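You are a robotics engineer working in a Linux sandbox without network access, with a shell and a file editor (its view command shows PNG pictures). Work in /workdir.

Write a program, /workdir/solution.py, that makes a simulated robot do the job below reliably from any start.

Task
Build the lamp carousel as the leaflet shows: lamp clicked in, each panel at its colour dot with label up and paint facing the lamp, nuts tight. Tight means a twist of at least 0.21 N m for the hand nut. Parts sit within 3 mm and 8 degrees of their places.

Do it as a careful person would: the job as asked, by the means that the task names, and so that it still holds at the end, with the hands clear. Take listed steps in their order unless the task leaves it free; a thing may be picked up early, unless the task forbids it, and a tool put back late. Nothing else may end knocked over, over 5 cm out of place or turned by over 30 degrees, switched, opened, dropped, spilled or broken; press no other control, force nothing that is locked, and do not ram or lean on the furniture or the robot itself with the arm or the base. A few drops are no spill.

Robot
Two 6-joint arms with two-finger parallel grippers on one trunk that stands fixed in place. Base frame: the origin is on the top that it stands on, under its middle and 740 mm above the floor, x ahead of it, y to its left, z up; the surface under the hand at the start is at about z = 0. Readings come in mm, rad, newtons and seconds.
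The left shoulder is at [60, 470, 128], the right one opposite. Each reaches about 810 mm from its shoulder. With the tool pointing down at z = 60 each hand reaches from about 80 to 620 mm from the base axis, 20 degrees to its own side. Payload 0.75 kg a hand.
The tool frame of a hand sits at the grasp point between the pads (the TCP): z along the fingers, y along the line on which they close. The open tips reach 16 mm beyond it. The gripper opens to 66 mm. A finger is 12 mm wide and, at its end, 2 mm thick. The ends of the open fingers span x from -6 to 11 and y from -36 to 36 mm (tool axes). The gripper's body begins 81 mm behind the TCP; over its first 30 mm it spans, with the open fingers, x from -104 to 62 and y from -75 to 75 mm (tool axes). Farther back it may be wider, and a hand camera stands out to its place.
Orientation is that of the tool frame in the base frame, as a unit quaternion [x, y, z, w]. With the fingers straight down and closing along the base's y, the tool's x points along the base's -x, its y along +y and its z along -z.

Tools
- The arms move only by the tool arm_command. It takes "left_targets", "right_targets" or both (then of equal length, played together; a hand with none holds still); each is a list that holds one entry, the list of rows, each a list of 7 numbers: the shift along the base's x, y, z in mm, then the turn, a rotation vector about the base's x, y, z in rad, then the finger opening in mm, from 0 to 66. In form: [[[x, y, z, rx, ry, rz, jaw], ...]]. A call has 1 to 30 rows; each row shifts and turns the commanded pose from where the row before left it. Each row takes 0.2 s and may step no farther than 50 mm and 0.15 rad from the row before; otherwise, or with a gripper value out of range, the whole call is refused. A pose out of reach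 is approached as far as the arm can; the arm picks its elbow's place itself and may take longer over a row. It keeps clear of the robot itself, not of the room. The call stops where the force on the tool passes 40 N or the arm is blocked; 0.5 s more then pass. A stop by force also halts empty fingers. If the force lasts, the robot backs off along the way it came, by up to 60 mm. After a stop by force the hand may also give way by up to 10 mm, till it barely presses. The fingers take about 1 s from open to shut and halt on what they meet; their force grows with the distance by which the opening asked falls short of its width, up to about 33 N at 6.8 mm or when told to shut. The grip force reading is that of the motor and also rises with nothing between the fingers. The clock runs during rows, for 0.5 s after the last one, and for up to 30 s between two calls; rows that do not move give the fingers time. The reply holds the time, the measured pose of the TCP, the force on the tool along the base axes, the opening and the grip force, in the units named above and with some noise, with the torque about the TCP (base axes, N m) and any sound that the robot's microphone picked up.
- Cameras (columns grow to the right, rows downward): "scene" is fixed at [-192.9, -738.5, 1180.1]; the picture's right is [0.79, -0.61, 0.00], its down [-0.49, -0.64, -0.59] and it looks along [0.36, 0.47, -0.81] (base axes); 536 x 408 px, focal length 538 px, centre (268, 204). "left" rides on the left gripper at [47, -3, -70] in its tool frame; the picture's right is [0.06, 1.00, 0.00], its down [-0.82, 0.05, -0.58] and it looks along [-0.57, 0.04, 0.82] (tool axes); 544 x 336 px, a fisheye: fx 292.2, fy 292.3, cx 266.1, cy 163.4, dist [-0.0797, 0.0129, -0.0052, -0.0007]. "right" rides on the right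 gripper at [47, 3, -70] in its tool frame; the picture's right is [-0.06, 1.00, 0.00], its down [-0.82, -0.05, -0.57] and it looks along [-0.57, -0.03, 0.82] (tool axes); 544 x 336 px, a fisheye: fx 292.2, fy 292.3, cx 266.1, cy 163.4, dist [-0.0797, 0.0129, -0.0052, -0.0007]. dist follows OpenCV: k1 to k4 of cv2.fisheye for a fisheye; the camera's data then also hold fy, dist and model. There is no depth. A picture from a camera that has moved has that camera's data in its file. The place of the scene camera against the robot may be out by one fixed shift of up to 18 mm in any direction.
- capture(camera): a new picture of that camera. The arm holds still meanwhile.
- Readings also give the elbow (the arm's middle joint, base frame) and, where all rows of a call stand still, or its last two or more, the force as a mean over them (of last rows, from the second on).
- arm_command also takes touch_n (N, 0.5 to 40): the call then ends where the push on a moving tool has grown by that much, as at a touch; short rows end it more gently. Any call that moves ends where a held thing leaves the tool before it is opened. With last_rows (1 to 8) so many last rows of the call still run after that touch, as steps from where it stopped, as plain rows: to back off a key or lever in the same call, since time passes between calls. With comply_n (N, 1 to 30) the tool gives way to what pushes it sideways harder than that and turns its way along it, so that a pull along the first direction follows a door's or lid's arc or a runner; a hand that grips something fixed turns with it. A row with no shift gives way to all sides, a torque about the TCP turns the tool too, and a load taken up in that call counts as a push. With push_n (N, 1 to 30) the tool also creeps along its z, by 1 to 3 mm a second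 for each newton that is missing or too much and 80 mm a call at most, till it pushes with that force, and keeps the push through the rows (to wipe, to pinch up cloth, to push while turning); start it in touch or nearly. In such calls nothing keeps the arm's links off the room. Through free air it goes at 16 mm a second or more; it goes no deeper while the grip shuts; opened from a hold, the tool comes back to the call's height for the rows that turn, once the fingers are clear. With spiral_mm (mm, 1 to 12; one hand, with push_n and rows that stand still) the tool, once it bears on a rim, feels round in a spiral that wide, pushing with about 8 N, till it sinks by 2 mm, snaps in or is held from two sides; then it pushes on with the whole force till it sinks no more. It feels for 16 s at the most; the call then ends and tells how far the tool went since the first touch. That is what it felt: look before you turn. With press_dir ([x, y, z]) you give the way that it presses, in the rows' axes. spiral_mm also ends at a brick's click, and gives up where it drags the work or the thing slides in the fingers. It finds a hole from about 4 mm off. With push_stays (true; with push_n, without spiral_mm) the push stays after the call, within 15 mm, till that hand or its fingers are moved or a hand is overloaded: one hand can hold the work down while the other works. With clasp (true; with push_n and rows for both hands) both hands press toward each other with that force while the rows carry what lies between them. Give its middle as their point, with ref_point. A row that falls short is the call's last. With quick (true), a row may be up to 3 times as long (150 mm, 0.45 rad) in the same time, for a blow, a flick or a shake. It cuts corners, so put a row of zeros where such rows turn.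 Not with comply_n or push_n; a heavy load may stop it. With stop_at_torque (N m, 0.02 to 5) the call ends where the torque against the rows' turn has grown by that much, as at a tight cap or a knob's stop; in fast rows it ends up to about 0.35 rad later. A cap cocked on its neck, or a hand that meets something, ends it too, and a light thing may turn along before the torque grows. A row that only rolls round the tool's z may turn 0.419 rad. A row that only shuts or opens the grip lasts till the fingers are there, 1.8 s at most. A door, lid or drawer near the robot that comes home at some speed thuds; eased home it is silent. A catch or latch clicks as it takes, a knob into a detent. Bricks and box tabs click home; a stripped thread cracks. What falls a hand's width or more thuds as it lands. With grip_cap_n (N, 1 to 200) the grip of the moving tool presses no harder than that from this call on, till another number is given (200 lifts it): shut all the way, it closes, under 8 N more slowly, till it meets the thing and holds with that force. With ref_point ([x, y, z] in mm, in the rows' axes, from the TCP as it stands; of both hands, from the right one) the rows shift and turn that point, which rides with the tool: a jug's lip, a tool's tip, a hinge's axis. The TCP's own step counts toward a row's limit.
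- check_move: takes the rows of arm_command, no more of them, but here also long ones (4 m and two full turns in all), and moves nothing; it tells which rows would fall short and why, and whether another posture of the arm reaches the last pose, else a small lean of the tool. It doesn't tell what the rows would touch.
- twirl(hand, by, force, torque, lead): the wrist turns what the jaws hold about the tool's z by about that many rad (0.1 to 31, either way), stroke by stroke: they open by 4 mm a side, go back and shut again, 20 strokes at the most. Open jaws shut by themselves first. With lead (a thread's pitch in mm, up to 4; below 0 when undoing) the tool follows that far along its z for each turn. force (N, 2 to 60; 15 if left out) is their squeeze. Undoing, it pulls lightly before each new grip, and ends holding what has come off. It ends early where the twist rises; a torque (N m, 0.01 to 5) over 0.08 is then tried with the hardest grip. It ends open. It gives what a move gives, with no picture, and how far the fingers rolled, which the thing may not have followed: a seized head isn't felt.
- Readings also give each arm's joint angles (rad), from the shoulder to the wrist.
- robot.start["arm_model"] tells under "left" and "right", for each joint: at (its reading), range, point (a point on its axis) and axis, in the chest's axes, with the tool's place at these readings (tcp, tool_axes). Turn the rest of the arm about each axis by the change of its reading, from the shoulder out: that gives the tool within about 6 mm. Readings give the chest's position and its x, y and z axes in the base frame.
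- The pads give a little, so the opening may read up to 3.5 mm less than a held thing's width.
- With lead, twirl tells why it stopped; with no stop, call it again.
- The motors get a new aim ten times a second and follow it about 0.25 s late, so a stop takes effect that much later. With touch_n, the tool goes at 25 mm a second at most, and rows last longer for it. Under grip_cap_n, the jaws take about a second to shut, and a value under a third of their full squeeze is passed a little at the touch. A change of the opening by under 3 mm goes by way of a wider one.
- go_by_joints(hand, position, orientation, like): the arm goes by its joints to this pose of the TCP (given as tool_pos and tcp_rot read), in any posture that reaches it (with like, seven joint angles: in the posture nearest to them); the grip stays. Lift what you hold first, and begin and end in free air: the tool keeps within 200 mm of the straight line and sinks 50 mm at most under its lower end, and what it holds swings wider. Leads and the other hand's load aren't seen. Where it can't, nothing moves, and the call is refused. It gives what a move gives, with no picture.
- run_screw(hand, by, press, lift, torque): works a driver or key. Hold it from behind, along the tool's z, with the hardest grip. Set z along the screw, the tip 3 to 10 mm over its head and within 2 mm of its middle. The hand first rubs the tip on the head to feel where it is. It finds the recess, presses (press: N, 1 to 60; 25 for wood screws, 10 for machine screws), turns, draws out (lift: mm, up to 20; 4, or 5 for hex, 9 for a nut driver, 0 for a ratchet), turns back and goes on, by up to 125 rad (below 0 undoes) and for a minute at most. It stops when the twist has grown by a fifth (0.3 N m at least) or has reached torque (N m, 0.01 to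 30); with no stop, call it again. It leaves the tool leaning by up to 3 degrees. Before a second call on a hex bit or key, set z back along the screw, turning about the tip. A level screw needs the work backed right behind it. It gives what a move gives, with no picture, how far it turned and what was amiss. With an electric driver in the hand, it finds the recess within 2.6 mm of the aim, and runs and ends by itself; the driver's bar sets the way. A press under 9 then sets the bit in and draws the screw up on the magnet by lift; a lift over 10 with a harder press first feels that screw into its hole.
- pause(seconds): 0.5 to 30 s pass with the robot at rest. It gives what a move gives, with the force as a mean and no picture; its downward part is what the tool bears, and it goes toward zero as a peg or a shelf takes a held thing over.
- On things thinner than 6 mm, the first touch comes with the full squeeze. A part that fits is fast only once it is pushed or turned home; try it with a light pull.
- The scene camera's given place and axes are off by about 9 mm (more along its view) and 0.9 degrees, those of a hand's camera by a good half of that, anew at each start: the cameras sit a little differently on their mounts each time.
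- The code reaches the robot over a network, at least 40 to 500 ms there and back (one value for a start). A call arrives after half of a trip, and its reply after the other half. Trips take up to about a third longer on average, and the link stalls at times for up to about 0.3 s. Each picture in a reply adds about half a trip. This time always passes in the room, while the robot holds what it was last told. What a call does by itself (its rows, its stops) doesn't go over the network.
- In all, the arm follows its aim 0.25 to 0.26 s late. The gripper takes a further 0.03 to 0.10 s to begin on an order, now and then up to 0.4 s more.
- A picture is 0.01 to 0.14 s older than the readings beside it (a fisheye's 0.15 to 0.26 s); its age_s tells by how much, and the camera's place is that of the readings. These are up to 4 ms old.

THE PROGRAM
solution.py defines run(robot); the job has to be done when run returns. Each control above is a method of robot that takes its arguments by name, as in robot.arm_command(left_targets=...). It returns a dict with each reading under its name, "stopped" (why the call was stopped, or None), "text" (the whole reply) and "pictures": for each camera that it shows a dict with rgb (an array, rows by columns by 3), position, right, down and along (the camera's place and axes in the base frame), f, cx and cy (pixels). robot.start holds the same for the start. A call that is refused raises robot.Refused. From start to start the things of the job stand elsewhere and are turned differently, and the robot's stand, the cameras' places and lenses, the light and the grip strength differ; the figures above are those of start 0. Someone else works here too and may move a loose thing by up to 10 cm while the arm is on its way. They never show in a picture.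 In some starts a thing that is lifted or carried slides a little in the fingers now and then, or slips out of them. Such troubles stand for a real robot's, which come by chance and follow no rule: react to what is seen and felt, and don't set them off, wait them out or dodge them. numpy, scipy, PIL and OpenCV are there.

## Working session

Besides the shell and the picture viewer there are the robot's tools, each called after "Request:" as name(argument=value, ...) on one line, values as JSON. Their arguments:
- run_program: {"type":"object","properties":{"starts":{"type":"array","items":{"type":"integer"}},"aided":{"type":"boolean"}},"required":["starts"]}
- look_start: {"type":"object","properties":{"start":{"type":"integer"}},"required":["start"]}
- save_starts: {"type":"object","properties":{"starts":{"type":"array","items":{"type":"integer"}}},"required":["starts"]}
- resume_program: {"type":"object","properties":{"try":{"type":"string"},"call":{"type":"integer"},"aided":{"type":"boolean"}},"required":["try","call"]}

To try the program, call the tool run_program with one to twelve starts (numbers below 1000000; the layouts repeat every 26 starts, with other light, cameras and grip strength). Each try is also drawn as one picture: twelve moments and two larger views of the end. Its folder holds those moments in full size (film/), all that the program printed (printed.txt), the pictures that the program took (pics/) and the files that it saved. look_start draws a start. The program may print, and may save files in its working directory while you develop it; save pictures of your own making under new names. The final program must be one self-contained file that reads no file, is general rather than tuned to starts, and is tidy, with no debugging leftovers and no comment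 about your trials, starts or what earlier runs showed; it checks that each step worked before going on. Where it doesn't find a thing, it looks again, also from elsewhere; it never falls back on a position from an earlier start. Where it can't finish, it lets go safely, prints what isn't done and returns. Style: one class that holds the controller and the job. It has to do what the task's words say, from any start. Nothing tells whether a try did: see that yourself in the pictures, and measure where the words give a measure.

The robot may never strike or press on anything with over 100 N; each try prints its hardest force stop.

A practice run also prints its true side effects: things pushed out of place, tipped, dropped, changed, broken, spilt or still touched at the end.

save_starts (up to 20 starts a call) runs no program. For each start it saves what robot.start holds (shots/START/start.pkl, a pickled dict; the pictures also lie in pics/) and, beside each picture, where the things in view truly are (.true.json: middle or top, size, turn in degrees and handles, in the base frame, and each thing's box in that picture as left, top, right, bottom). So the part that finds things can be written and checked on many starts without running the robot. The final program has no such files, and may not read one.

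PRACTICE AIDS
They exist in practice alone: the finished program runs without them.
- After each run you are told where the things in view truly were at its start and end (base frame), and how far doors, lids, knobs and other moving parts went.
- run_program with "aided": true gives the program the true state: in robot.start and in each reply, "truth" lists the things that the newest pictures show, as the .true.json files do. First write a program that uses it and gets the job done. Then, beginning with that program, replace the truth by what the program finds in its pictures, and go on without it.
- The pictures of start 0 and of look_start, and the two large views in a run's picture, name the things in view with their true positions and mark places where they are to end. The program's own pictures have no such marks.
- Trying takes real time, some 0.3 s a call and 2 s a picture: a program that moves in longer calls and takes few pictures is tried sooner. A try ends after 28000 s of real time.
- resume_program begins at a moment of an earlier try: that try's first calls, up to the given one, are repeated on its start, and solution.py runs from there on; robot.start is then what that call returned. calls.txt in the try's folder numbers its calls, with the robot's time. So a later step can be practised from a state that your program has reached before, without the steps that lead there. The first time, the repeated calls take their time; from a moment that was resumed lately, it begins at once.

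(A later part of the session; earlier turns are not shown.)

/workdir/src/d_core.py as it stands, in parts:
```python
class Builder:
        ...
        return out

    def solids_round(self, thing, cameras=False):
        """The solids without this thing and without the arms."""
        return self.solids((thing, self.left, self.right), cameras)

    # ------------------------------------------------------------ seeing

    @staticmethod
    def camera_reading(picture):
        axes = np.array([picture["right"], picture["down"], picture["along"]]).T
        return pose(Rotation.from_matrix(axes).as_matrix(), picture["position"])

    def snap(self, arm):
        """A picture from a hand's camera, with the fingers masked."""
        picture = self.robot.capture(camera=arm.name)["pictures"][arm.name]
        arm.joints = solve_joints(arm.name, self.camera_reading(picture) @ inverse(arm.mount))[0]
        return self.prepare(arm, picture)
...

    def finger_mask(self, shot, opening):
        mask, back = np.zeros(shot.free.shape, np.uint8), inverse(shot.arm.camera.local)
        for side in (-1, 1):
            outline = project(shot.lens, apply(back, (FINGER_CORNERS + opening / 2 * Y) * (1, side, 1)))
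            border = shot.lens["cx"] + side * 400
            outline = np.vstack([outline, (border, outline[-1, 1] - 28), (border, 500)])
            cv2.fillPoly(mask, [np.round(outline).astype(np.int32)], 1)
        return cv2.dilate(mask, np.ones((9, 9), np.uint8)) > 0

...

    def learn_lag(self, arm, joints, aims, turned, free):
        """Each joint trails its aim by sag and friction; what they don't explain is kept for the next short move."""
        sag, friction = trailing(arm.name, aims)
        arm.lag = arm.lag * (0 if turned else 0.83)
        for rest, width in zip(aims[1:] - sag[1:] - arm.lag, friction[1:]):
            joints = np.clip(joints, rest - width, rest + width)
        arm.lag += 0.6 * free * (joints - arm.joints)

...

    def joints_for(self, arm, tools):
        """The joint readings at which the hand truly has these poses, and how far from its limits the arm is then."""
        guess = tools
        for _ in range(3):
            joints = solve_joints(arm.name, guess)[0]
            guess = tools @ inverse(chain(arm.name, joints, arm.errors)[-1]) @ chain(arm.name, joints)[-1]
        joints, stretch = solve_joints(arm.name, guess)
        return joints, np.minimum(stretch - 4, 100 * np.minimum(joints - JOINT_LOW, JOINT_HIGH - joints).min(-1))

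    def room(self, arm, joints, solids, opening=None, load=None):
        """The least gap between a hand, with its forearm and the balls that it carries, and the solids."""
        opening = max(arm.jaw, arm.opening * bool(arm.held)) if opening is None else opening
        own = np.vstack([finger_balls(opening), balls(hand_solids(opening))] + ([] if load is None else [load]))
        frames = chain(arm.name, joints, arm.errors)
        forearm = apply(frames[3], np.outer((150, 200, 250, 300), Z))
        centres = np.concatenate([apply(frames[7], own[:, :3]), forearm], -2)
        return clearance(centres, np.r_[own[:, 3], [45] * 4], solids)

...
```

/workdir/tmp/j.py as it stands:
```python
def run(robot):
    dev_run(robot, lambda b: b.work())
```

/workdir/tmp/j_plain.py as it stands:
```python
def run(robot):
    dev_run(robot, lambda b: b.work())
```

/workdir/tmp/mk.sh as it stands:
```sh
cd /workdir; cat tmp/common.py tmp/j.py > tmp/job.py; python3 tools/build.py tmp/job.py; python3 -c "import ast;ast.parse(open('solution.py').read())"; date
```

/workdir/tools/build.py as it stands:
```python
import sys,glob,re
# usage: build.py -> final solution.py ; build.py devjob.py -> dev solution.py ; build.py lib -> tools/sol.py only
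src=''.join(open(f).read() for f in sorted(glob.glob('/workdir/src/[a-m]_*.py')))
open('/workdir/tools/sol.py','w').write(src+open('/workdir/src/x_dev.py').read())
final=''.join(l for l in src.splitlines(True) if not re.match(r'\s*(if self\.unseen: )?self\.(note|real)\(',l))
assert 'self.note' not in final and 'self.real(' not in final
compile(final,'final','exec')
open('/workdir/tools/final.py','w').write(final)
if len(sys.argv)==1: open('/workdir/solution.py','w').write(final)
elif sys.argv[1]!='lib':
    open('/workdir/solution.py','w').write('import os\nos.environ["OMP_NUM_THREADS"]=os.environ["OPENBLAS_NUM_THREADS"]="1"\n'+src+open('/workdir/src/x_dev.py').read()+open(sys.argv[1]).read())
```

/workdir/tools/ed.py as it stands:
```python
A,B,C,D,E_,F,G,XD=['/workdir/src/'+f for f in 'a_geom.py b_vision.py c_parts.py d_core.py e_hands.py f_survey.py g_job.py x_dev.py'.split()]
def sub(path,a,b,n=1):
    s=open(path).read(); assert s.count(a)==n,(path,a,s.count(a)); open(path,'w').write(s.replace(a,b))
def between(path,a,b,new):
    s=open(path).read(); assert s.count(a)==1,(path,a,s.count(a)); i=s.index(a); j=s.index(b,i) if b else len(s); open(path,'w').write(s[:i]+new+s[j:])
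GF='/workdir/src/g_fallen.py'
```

```bash
cd /workdir && python3 tools/wrap.py -w && python3 tools/build.py lib && python3 tools/lint.py && (python3 tmp/t.py 15 > tmp/o1.txt 2>&1 & python3 tmp/t.py 3 > tmp/o2.txt 2>&1; wait); tail -5 tmp/o1.txt tmp/o2.txt; cat src/x_dev.py
```

```text
---- left
unused var finger_mask self
unused var learn_lag self
unused var joints_for self
unused var room self
undefined set()
2495 lines; >140: 0 >130: 0 >120: 0


# ================= dev harness
import pickle, time, os, traceback, copy
cv2.setNumThreads(1)
np.set_printoptions(precision=2, suppress=True, linewidth=220)


def tilt(frame):
    return np.arccos(np.clip(frame[2, 2], -1, 1))


class Tap:
    def __init__(s, robot):
        s.r = robot; s.start = robot.start; s.Refused = getattr(robot, 'Refused', KeyError); s.n = 0; s.log = []; s.truth = {}; s.events = []; s.t = 0; s.fr = []

    def __getattr__(s, name):
        if name.startswith('_'): raise AttributeError(name)
        def call(**k):
            r = getattr(s.r, name)(**k); s.n += 1; s.t = r.get('time_s', s.t)
            if r.get('heard') or r.get('stopped'): s.events.append((s.n, r.get('heard'), r.get('stopped')))
            s.log.append((s.n, name, k, {a: b for a, b in r.items() if a != 'pictures'}))
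            if 'truth' in r and name == 'capture': s.truth = r['truth']
            return r
        return call


def overlay(shot, marks, sc=2):
    im = cv2.resize(shot.lens['rgb'][:, :, ::-1], None, fx=sc, fy=sc, interpolation=cv2.INTER_CUBIC).copy()
    for name, uv, fits in marks:
        for p, f in zip(uv, fits):
            cv2.circle(im, tuple(np.round(((p + 0.5) * sc - 0.5) * 16).astype(int)), 14, (0, 255, 0) if f > .5 else (255, 0, 255), -1, cv2.LINE_AA, 4)
    return cv2.rotate(im, cv2.ROTATE_180)


class Dev(Builder):
    quiet = False; files = True

    def __init__(s, robot):
        s.out = open('dev.txt', 'a') if s.files else None; s.shot = None
        Builder.__init__(s, robot if isinstance(robot, Tap) else Tap(robot))

    def note(s, *a):
        while getattr(s.robot, 'events', None): s.note('EVENT', s.robot.events.pop(0))
        t = f'[{s.robot.n} {s.robot.t:.0f}s cpu{time.process_time():.0f}] ' + ' '.join(str(x) for x in a)
        if s.out: s.out.write(t + '\n'); s.out.flush()
        elif not s.quiet: print(t)

    def state(s):
        return {k: v for k, v in s.__dict__.items() if k not in ('robot', 'out', 'shot')}

    def flush_shot(s):
        if s.shot is not None and s.files:
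            os.makedirs('ov', exist_ok=True); cv2.imwrite(f'ov/{s.shot.n:04d}.jpg', overlay(s.shot, s.shot.marks), [1, 88])
        s.shot = None

    def prepare(s, arm, picture):
        s.flush_shot()
        if s.files:
            os.makedirs('st', exist_ok=True); pickle.dump((s.state(), arm.name, picture), open(f'st/{s.robot.n:04d}.pkl', 'wb'))
        shot = Builder.prepare(s, arm, picture); s.mark(shot); return shot

    def mark(s, shot):
        if not hasattr(shot, 'marks'): shot.marks = []; shot.n = s.robot.n; s.shot = shot

    def match(s, shot, thing, *a, **k):
        s.mark(shot); fr = s.relative(thing, shot.arm.camera); sg = np.sqrt(np.diag(s.doubt(thing, shot.arm.camera)))
        f = Builder.match(s, shot, thing, *a, **k)
        if f is not None:
            shot.marks.append((thing.name, project(shot.lens, apply(fr @ from_twist(f.twist), f.edges[:, :3])), f.fits))
            if thing.kind != 'hand' or f.share < 0.8:
                s.note(f'  {shot.arm.name[0]} sees {thing.name} n{len(f.edges)} sh{f.share:.2f} sur{f.surprise:.1f}', f.twist[:3].round(1), (f.twist[3:] / DEG).round(1), 'sg', sg[:3].round(1), (sg[3:] / DEG).round(1))
        else: s.note(f'  {shot.arm.name[0]} no view of {thing.name}')
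        return f

    def travel(s, arm, tool, *a, **k):
        r = Builder.travel(s, arm, tool, *a, **k)
        e = to_twist(inverse(tool) @ s.frame(arm))
        s.note('travel', arm.name[0], tool[:3, 3].round(), 'q', arm.joints, 'miss', e[:3].round(1), (e[3:] / DEG).round(1), '' if r else 'NO WAY'); return r

    def slide(s, arm, way, point=(0, 0, 0), *a, **k):
        p = apply(s.frame(arm), point); Builder.slide(s, arm, way, point, *a, **k)
        s.note('slide', arm.name[0], way.round(1), 'miss', (apply(s.frame(arm), point) - p - way).round(1))

    def learn_lag(s, arm, joints, aims, turned, free):
        s.robot.fr.append((s.robot.n, arm.name, joints, aims, arm.joints, free, arm.in_step, arm.held.kind if arm.held else None, arm.lag.copy()))
        Builder.learn_lag(s, arm, joints, aims, turned, free)

    def set_jaw(s, arm, *a, **k):
        Builder.set_jaw(s, arm, *a, **k); s.note('jaw', arm.name[0], arm.jaw, '->', arm.opening, s.reply[arm.name + '_gripper_force'])

    def save(s, tag):
        pickle.dump((s.state(), s.robot.n), open(f'ck_{tag}.pkl', 'wb')); s.note('CHECKPOINT', tag)

    @classmethod
    def resume(c, robot, path):
        s = c.__new__(c); s.out = open('dev.txt', 'a'); s.shot = None; s.robot = Tap(robot)
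        st, s.robot.n = pickle.load(open('/workdir/runs/' + path, 'rb')); s.__dict__.update(st); return s

    def real(s, thing):
        names = {'lamp': 'xenon lamp', 'narrow tube': 'narrow filter tube', 'wide tube': 'wide filter tube', 'lid': 'filter lid', 'spacer': 'spacer tube', 'ring': 'top ring', 'nut': 'hand nut', 'base': 'carousel base'}
        name = names.get(thing.kind) or thing.name.replace('panel', 'exposure panel')
        tr = s.robot.truth; tr = tr['things'] if isinstance(tr, dict) and tr else tr
        s.note('TRUE', thing.name, [(t['centre'], t['yaw'], t['tilt']) for t in tr if t['name'] == name], 'est', s.frame(thing)[:3, 3].round(1))

    def finish(s):
        s.flush_shot(); pickle.dump(s.robot.log, open('log.pkl', 'wb')); pickle.dump(s.robot.fr, open('fr.pkl', 'wb'))

    def from_truth(s, truth):
        tr = {}
        for t in (truth['things'] if isinstance(truth, dict) else truth): tr.setdefault(t['name'], []).append(t)
        at = lambda t, a=0, z=0: shift(t['centre'][0], t['centre'][1], z) @ spin(2, (t['yaw'] + a) * DEG)
        flat = lambda d, a: (d, d, 0.02, 1e-4, 1e-4, a * DEG)
        s.base = s.add('base', at(tr['carousel base'][0], 90), flat(2, 1))
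        P = np.array([tr[c + ' exposure panel'][0]['centre'] for c in ('yellow', 'blue', 'purple', 'orange') if c + ' exposure panel' in tr])
        t = tr['red exposure panel'][0]; s.panel_rack = s.add('panel rack', at(t, 90) @ shift(-38, 0, 0), flat(3, 1))
        s.panels = {c: s.add('panel', sl, (0.7, 0.8, 0.1, 0.01, 0.03, 0.015), s.panel_rack, c + ' panel') for c, sl in zip(('yellow', 'green', 'blue', 'purple', 'red', 'orange'), RACK_SLOTS)}
        s.lamp_rack = s.add('lamp rack', at(tr['xenon lamp'][0], 90) @ shift(0, -78, 0), flat(2, 1))
        s.lamp = s.add('lamp', RACK_PEGS[0], (0.5, 0.5, 0.1, 0.015, 0.015, 1e-4), s.lamp_rack)
        s.spacers = [s.add('spacer', p, (0.5, 0.5, 0.1, 0.01, 0.01, 1e-4), s.lamp_rack) for p in RACK_PEGS[1:]]
        s.narrow = s.add('narrow tube', at(tr['narrow filter tube'][0]), flat(2, 0.01))
        s.wide = s.add('wide tube', at(tr['wide filter tube'][0]), flat(2, 0.01))
        s.lid = s.add('lid', at(tr['filter lid'][0]), flat(2, 0.01))
        s.ring = s.add('ring', at(tr['top ring'][0], 90, 14), flat(2, 1))
        s.nuts = [s.add('nut', at(t), flat(2, 0.01)) for t in tr.get('hand nut', [])]
        s.walls = ROOM_WALLS
        for t in s.things: t.seat = seat_on(t.parent, t.local, {'lamp': 14, 'spacer': 30, 'panel': 16}.get(t.kind, 0))
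tail: option used in invalid context -- 5
```

```bash
cd /workdir && tail -n 4 tmp/o1.txt; tail -n 4 tmp/o2.txt; cat > tmp/e.py <<'EOF'
from ed import *
sub(D,'    def finger_mask(self, shot, opening):','    @staticmethod\n    def finger_mask(shot, opening):')
sub(D,'    def learn_lag(self, arm,','    @staticmethod\n    def learn_lag(arm,')
sub(D,'    def joints_for(self, arm,','    @staticmethod\n    def joints_for(arm,')
sub(D,'    def room(self, arm,','    @staticmethod\n    def room(arm,')
sub(XD,'Builder.learn_lag(s, arm','Builder.learn_lag(arm')
EOF
PYTHONPATH=tools:$PYTHONPATH python3 tmp/e.py && python3 tools/build.py lib && python3 tools/lint.py; cat tmp/common.py; cat tmp/t.py; cat tools/sv.py | head -50; cat tmp/sv.sh
```

```text
The carousel is built.
15 cpu53 calls 1199 t2077 lam:R0(1.00) nar:R8(.95) wid:R8(.96) lid:R0(.40) blu:R24(.49) <r 0.30 0.48 h0.0> Sr0(1.00) yel:L10(.46) yel:R0(.86) <r 0.36 0.57 h0.0> Sr0(0.94) red:L24(.67) <l 0.32 0.59 h0.0> Sr0(0.95) ora:L24(.66) <l 0.38 0.59 h0.0> Sr32(0.60) gre:L8(.89) <l 0.30 0.86 h0.0> Sl8(0.89) pur:L8(.76) <l 0.28 0.60 h0.0> Sr0(1.00) spa:R16(.06) spa:L40(.10) spa:R16(.56) spa:R16(.56) <r 0.32 0.55 h0.0> Sr0(0.94) <r 0.38 0.38 h0.0> Sr0(1.00) <l 0.35 0.44 h0.0> Sr32(0.60) <l 0.29 0.51 h0.0> Sl16(0.86) <l 0.25 0.51 h0.0> Sr0(1.00) <r 0.30 0.62 h0.0> Sr0(0.95) <r 0.25 0.51 h0.0> Sr0(0.94) <r 0.37 0.59 h0.0> Sr0(1.00) <r 0.16 0.52 h0.0> Sr24(0.73) <l 0.32 0.47 h0.0> Sl16(0.86) <r -0.30 0.55 h0.0> Sr0(1.00) <r 0.33 0.60 h0.0> Sr0(0.95) <r 0.22 0.59 h0.0> Sr0(0.94) <r 0.32 0.80 h0.0> Sr0(1.00) <r -0.27 0.65 h0.0> Sr32(0.60) <l 0.30 0.43 h0.0> Sl8(0.89) <l 0.26 0.49 h0.0> Sr0(1.00) <r 0.34 0.50 h0.0> Sr0(0.95) rin:L16(.45) nut:R0(.01) nut:L12(.01) nut:R0(.51) nut:R0(.51) <r 0.26 0.06 h0.0> <l 0.42 0.27 h0.0> <l 0.30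 0.42 h0.3> BAD 0 []
The carousel is built.
3 cpu53 calls 1157 t2053 lam:R0(1.00) nar:R8(.96) wid:R8(.96) lid:R0(.38) blu:L0(.99) <l 0.26 0.57 h0.0> Sl0(0.99) yel:L16(.80) <l 0.30 0.51 h0.0> Sr8(0.96) red:L0(.47) red:R0(.79) <r 0.28 0.53 h0.0> Sr0(0.98) ora:L0(.90) <l 0.28 0.60 h0.0> Sr8(0.94) gre:L0(.81) <l 0.30 0.54 h0.0> Sr0(1.00) pur:L24(.66) <l 0.29 0.53 h0.0> Sr0(0.88) spa:R32(.26) spa:R0(.53) spa:R16(.57) <r 0.29 0.53 h0.0> Sr8(0.96) <l 0.33 0.47 h0.0> Sl0(0.98) <l 0.30 0.53 h0.0> Sr8(0.94) <r 0.26 0.57 h0.0> Sr0(1.00) <r 0.28 0.56 h0.0> Sr0(0.88) <r 0.38 0.55 h0.0> Sr0(0.98) <r 0.30 0.62 h0.0> Sr8(0.96) <l 0.33 0.42 h0.0> Sl0(0.99) <l 0.33 0.56 h0.0> Sr8(0.94) <r 0.37 0.45 h0.0> Sr0(0.99) <r 0.33 0.53 h0.0> Sr0(0.88) <r 0.32 0.67 h0.0> Sr0(0.98) <r 0.30 0.54 h0.0> Sr8(0.96) <l 0.27 0.65 h0.0> Sl0(0.98) <l 0.26 0.57 h0.0> Sl0(0.88) <r 0.29 0.56 h0.0> Sr0(0.99) <r 0.31 0.62 h0.0> Sr0(0.88) <r 0.31 0.59 h0.0> Sr0(0.98) rin:L0(.60) nut:R0(.12) nut:L4(.21) nut:R0(.33) nut:R0(.51) <l 0.33 0.54 h0.3> <l 0.31 0.62 h0.3> <l 0.29 0.61 h0.3> BAD 0 []
undefined set()
2499 lines; >140: 0 >130: 0 >120: 0

def layout_of(robot):
    import json, glob
    tr = robot.start['truth']; tr = tr['things'] if isinstance(tr, dict) else tr
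    B = [t for t in tr if t['name'] == 'carousel base'][0]['centre'][:2]; R = [t for t in tr if t['name'] == 'top ring'][0]['centre'][:2]
    return int(np.argmin(length(np.array(LAYOUTS) - (B + R))))


def dev_run(robot, job, cls=None):
    b = (cls or Dev)(robot); pickle.dump(robot.start, open('start.pkl', 'wb'))
    try: job(b)
    except Exception as e:
        b.note(traceback.format_exc()); print('FAILED', repr(e))
    print('left to do', b.to_do, 'calls', b.robot.n, 'cpu', round(time.process_time()))
    b.finish()
LAYOUTS = [[191.0, -5.0, 323.0, 326.0], [290.0, -11.0, 465.0, 264.0], [249.0, -23.0, 416.0, 347.0], [270.0, -21.0, 427.0, 294.0], [284.0, -12.0, 486.0, 298.0], [267.0, -5.0, 436.0, 313.0], [237.0, 39.0, 415.0, 366.0], [210.0, -27.0, 404.0, 282.0], [261.0, -25.0, 485.0, 308.0], [254.0, -12.0, 448.0, 298.0], [285.0, 0.0, 435.0, 285.0], [215.0, 34.0, 418.0, 351.0], [285.0, 0.0, 505.0, 280.0], [284.0, 42.0, 425.0, 336.0], [287.0, -61.0, 439.0, 222.0], [346.0, -65.0, 496.0, 228.0], [322.0, -15.0, 469.0, 299.0], [304.0, -8.0, 478.0, 291.0], [281.0, -7.0, 477.0, 280.0], [268.0, -12.0, 438.0, 272.0], [322.0, -19.0, 494.0, 295.0], [285.0, 0.0, 451.0, 279.0], [263.0, -20.0, 467.0, 277.0], [249.0, -20.0, 447.0, 316.0], [285.0, -100.0, 470.0, 220.0], [308.0, 32.0, 428.0, 341.0]]
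import sys; sys.path.insert(0,'/workdir/tools')
from dry import *
Dev.quiet=True
class D2(Dry):
    def lean_of(s,p):
        s.k=getattr(s,'k',0)+1
        slot=s.frame(s.base)@p.seat.local; solids=s.solids((p,s.left,s.right),cameras=True); edges = apply(slot, lattice([0], (-25, 25), (60, 90, 118)))
        def liking(eye):
            way = unit(apply(inverse(slot), eye) - 80 * Z)
            return 0.15 * (way[0] > 0) - 2 * abs(abs(way[0]) - 0.3) - abs(way[2] - 0.55) - hidden(eye, edges, solids).mean()
        if s.k%2:
            arm=s.look_at(apply(slot,55*Z),170,280,liking).arm; eye=s.frame(arm.camera)[:3,3]; w=unit(apply(inverse(slot), eye) - 80 * Z)
            s.story.append(f'<{arm.name[0]} {w[0]:.2f} {w[2]:.2f} h{hidden(eye, edges, solids).mean():.1f}>')
        a=s.k%2*s.rng.choice([-0.05,0.05]); s.assume(p,s.base,p.seat.local@spin(1,a),(.4,.6,.3,.003,.003,.008)); return a
    def note(s,*a):
        if a[0]=='STRAIGHTEN': s.story.append(f'S{a[2][0]}{a[5]}({a[3]:.2f})'); s.k+=(a[3]<=0)
        Dry.note(s,*a)
for k in map(int,sys.argv[1:]):
    t0=time.process_time(); b,m=setup(k); b.__class__=D2
    for arm in b.arms.values(): b.park(arm)
    b.work(); print(k,f'cpu{time.process_time()-t0:.0f} calls {b.robot.n} t{m.t:.0f}',' '.join(b.story),'BAD',len(m.bad),m.bad[:2],flush=True)
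    nut=b.move and [t for t in b.named('nut')]
    pickle.dump(b.state(),open('/workdir/tmp/dead.pkl','wb'))
# replays the survey pictures of a run without truth and compares with the truth
import sys; sys.path.insert(0,'/workdir/tools')
from st import *
from layouts import layout
import glob
def survey(run,verbose=False,count=9):
    s=int(run.split('start')[1]); st0,tr=layout(s%26); Dev.quiet=not verbose
    L=log(run); fs=sorted(glob.glob(f'/workdir/runs/{run}/st/*.pkl'))[:count]
    if s>=26: st0=pickle.load(open(f'/workdir/runs/{run}/start.pkl','rb'))
    b=Dev(Record(start=st0))
    shots=[]; P={int(f[-8:-4]):pickle.load(open(f,'rb'))[1:] for f in fs}
    class Stop(Exception): pass
    def overlook(views):
        if shots: raise Stop('more views')
        b.assumed=1
        for n,name,k,r in L:
            if n>max(P): break
            if name=='capture':
                arm=b.arms[P[n][0]]; pic=P[n][1]; arm.joints=solve_joints(arm.name,b.camera_reading(pic)@inverse(arm.mount))[0]; shots.append(b.prepare(arm,pic))
            else: b.read(r)
        return shots
    def look_at(*a): raise Stop('look_at')
    b.overlook=overlook; b.park=lambda arm:None; b.look_at=look_at
    try: b.survey(); res='ok'
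    except Stop as e: res=str(e)
    names={'lamp': 'xenon lamp', 'narrow tube': 'narrow filter tube', 'wide tube': 'wide filter tube', 'lid': 'filter lid', 'spacer': 'spacer tube', 'ring': 'top ring', 'nut': 'hand nut', 'base': 'carousel base'}
    o=[]
    for t in b.things:
        c=[x for x in tr if x['name']==(names.get(t.kind) or t.name.replace('panel','exposure panel'))]
        f=b.frame(t)
        if c:
            x=min(c,key=lambda x:length(f[:2,3]-x['centre'][:2])); e=length(f[:2,3]-x['centre'][:2]); per={'base':360,'ring':120,'nut':45,'panel':360}.get(t.kind)
            o.append(f"{t.name[:6]} {e:.0f}"+(f"/{wrapped(heading(f[:3,0])/DEG-x['yaw']-90,per):.0f}" if per else '') if e<20 else f'{t.name}?{f[:2,3].round()}')
        elif t.kind!='panel': o.append(f"{t.name}{f[:2,3].round()}{heading(f[:3,0])/DEG:.0f}")
    print(run,res,f'cpu{time.process_time():.0f}',', '.join(o),flush=True)
    return b,shots
if __name__=='__main__':
    for d in sorted(glob.glob(f'/workdir/runs/{sys.argv[1]}/log.pkl')): survey(d.split('/')[-2],len(sys.argv)>2)
cd /workdir; python3 tools/build.py lib; (python3 tools/sv.py "$1" v > tmp/f0.txt &  python3 tools/sv.py "$2" v > tmp/f1.txt; wait); cat tmp/f0.txt tmp/f1.txt | sed 's/^\[0 0s cpu[0-9]*\] //' | awk '/^spot base/{next} /^spot nut/{s=s" | nut "$3" "$4$5$6;next} /^spot/{s=s" "substr($2,1,4)" "($3+0>0?$3:$4);next} /sees nut/{s=s" "substr($5,3);next} /^0[0-9][0-9]_/{print $1,$2,$3,s; s=""}' | cut -c1-330
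```

```bash
cd /workdir && cp -r src bak/src_16 && cp tmp/j_plain.py tmp/j.py && bash tmp/mk.sh && (timeout 250 python3 tools/sv.py 032_start242 | tail -n 2) ; du -sh runs; df -h . | tail -1
```

```text
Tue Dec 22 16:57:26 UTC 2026
032_start242 look_at cpu5 base 5/0, leaflet[498. -82.]0, ring 5/1, ring stand[489. 306.]51, lamp rack[ 363. -298.]-14, lamp 4, spacer 4, spacer 4, spacer 4, panel rack[237. 288.]19, wide t 4, narrow 4, lid 5, nut?[ 193. -205.], nut 4/-1, nut?[ 183. -360.]
45G	runs
/dev/vda        252G   47G   36G  57% /
```

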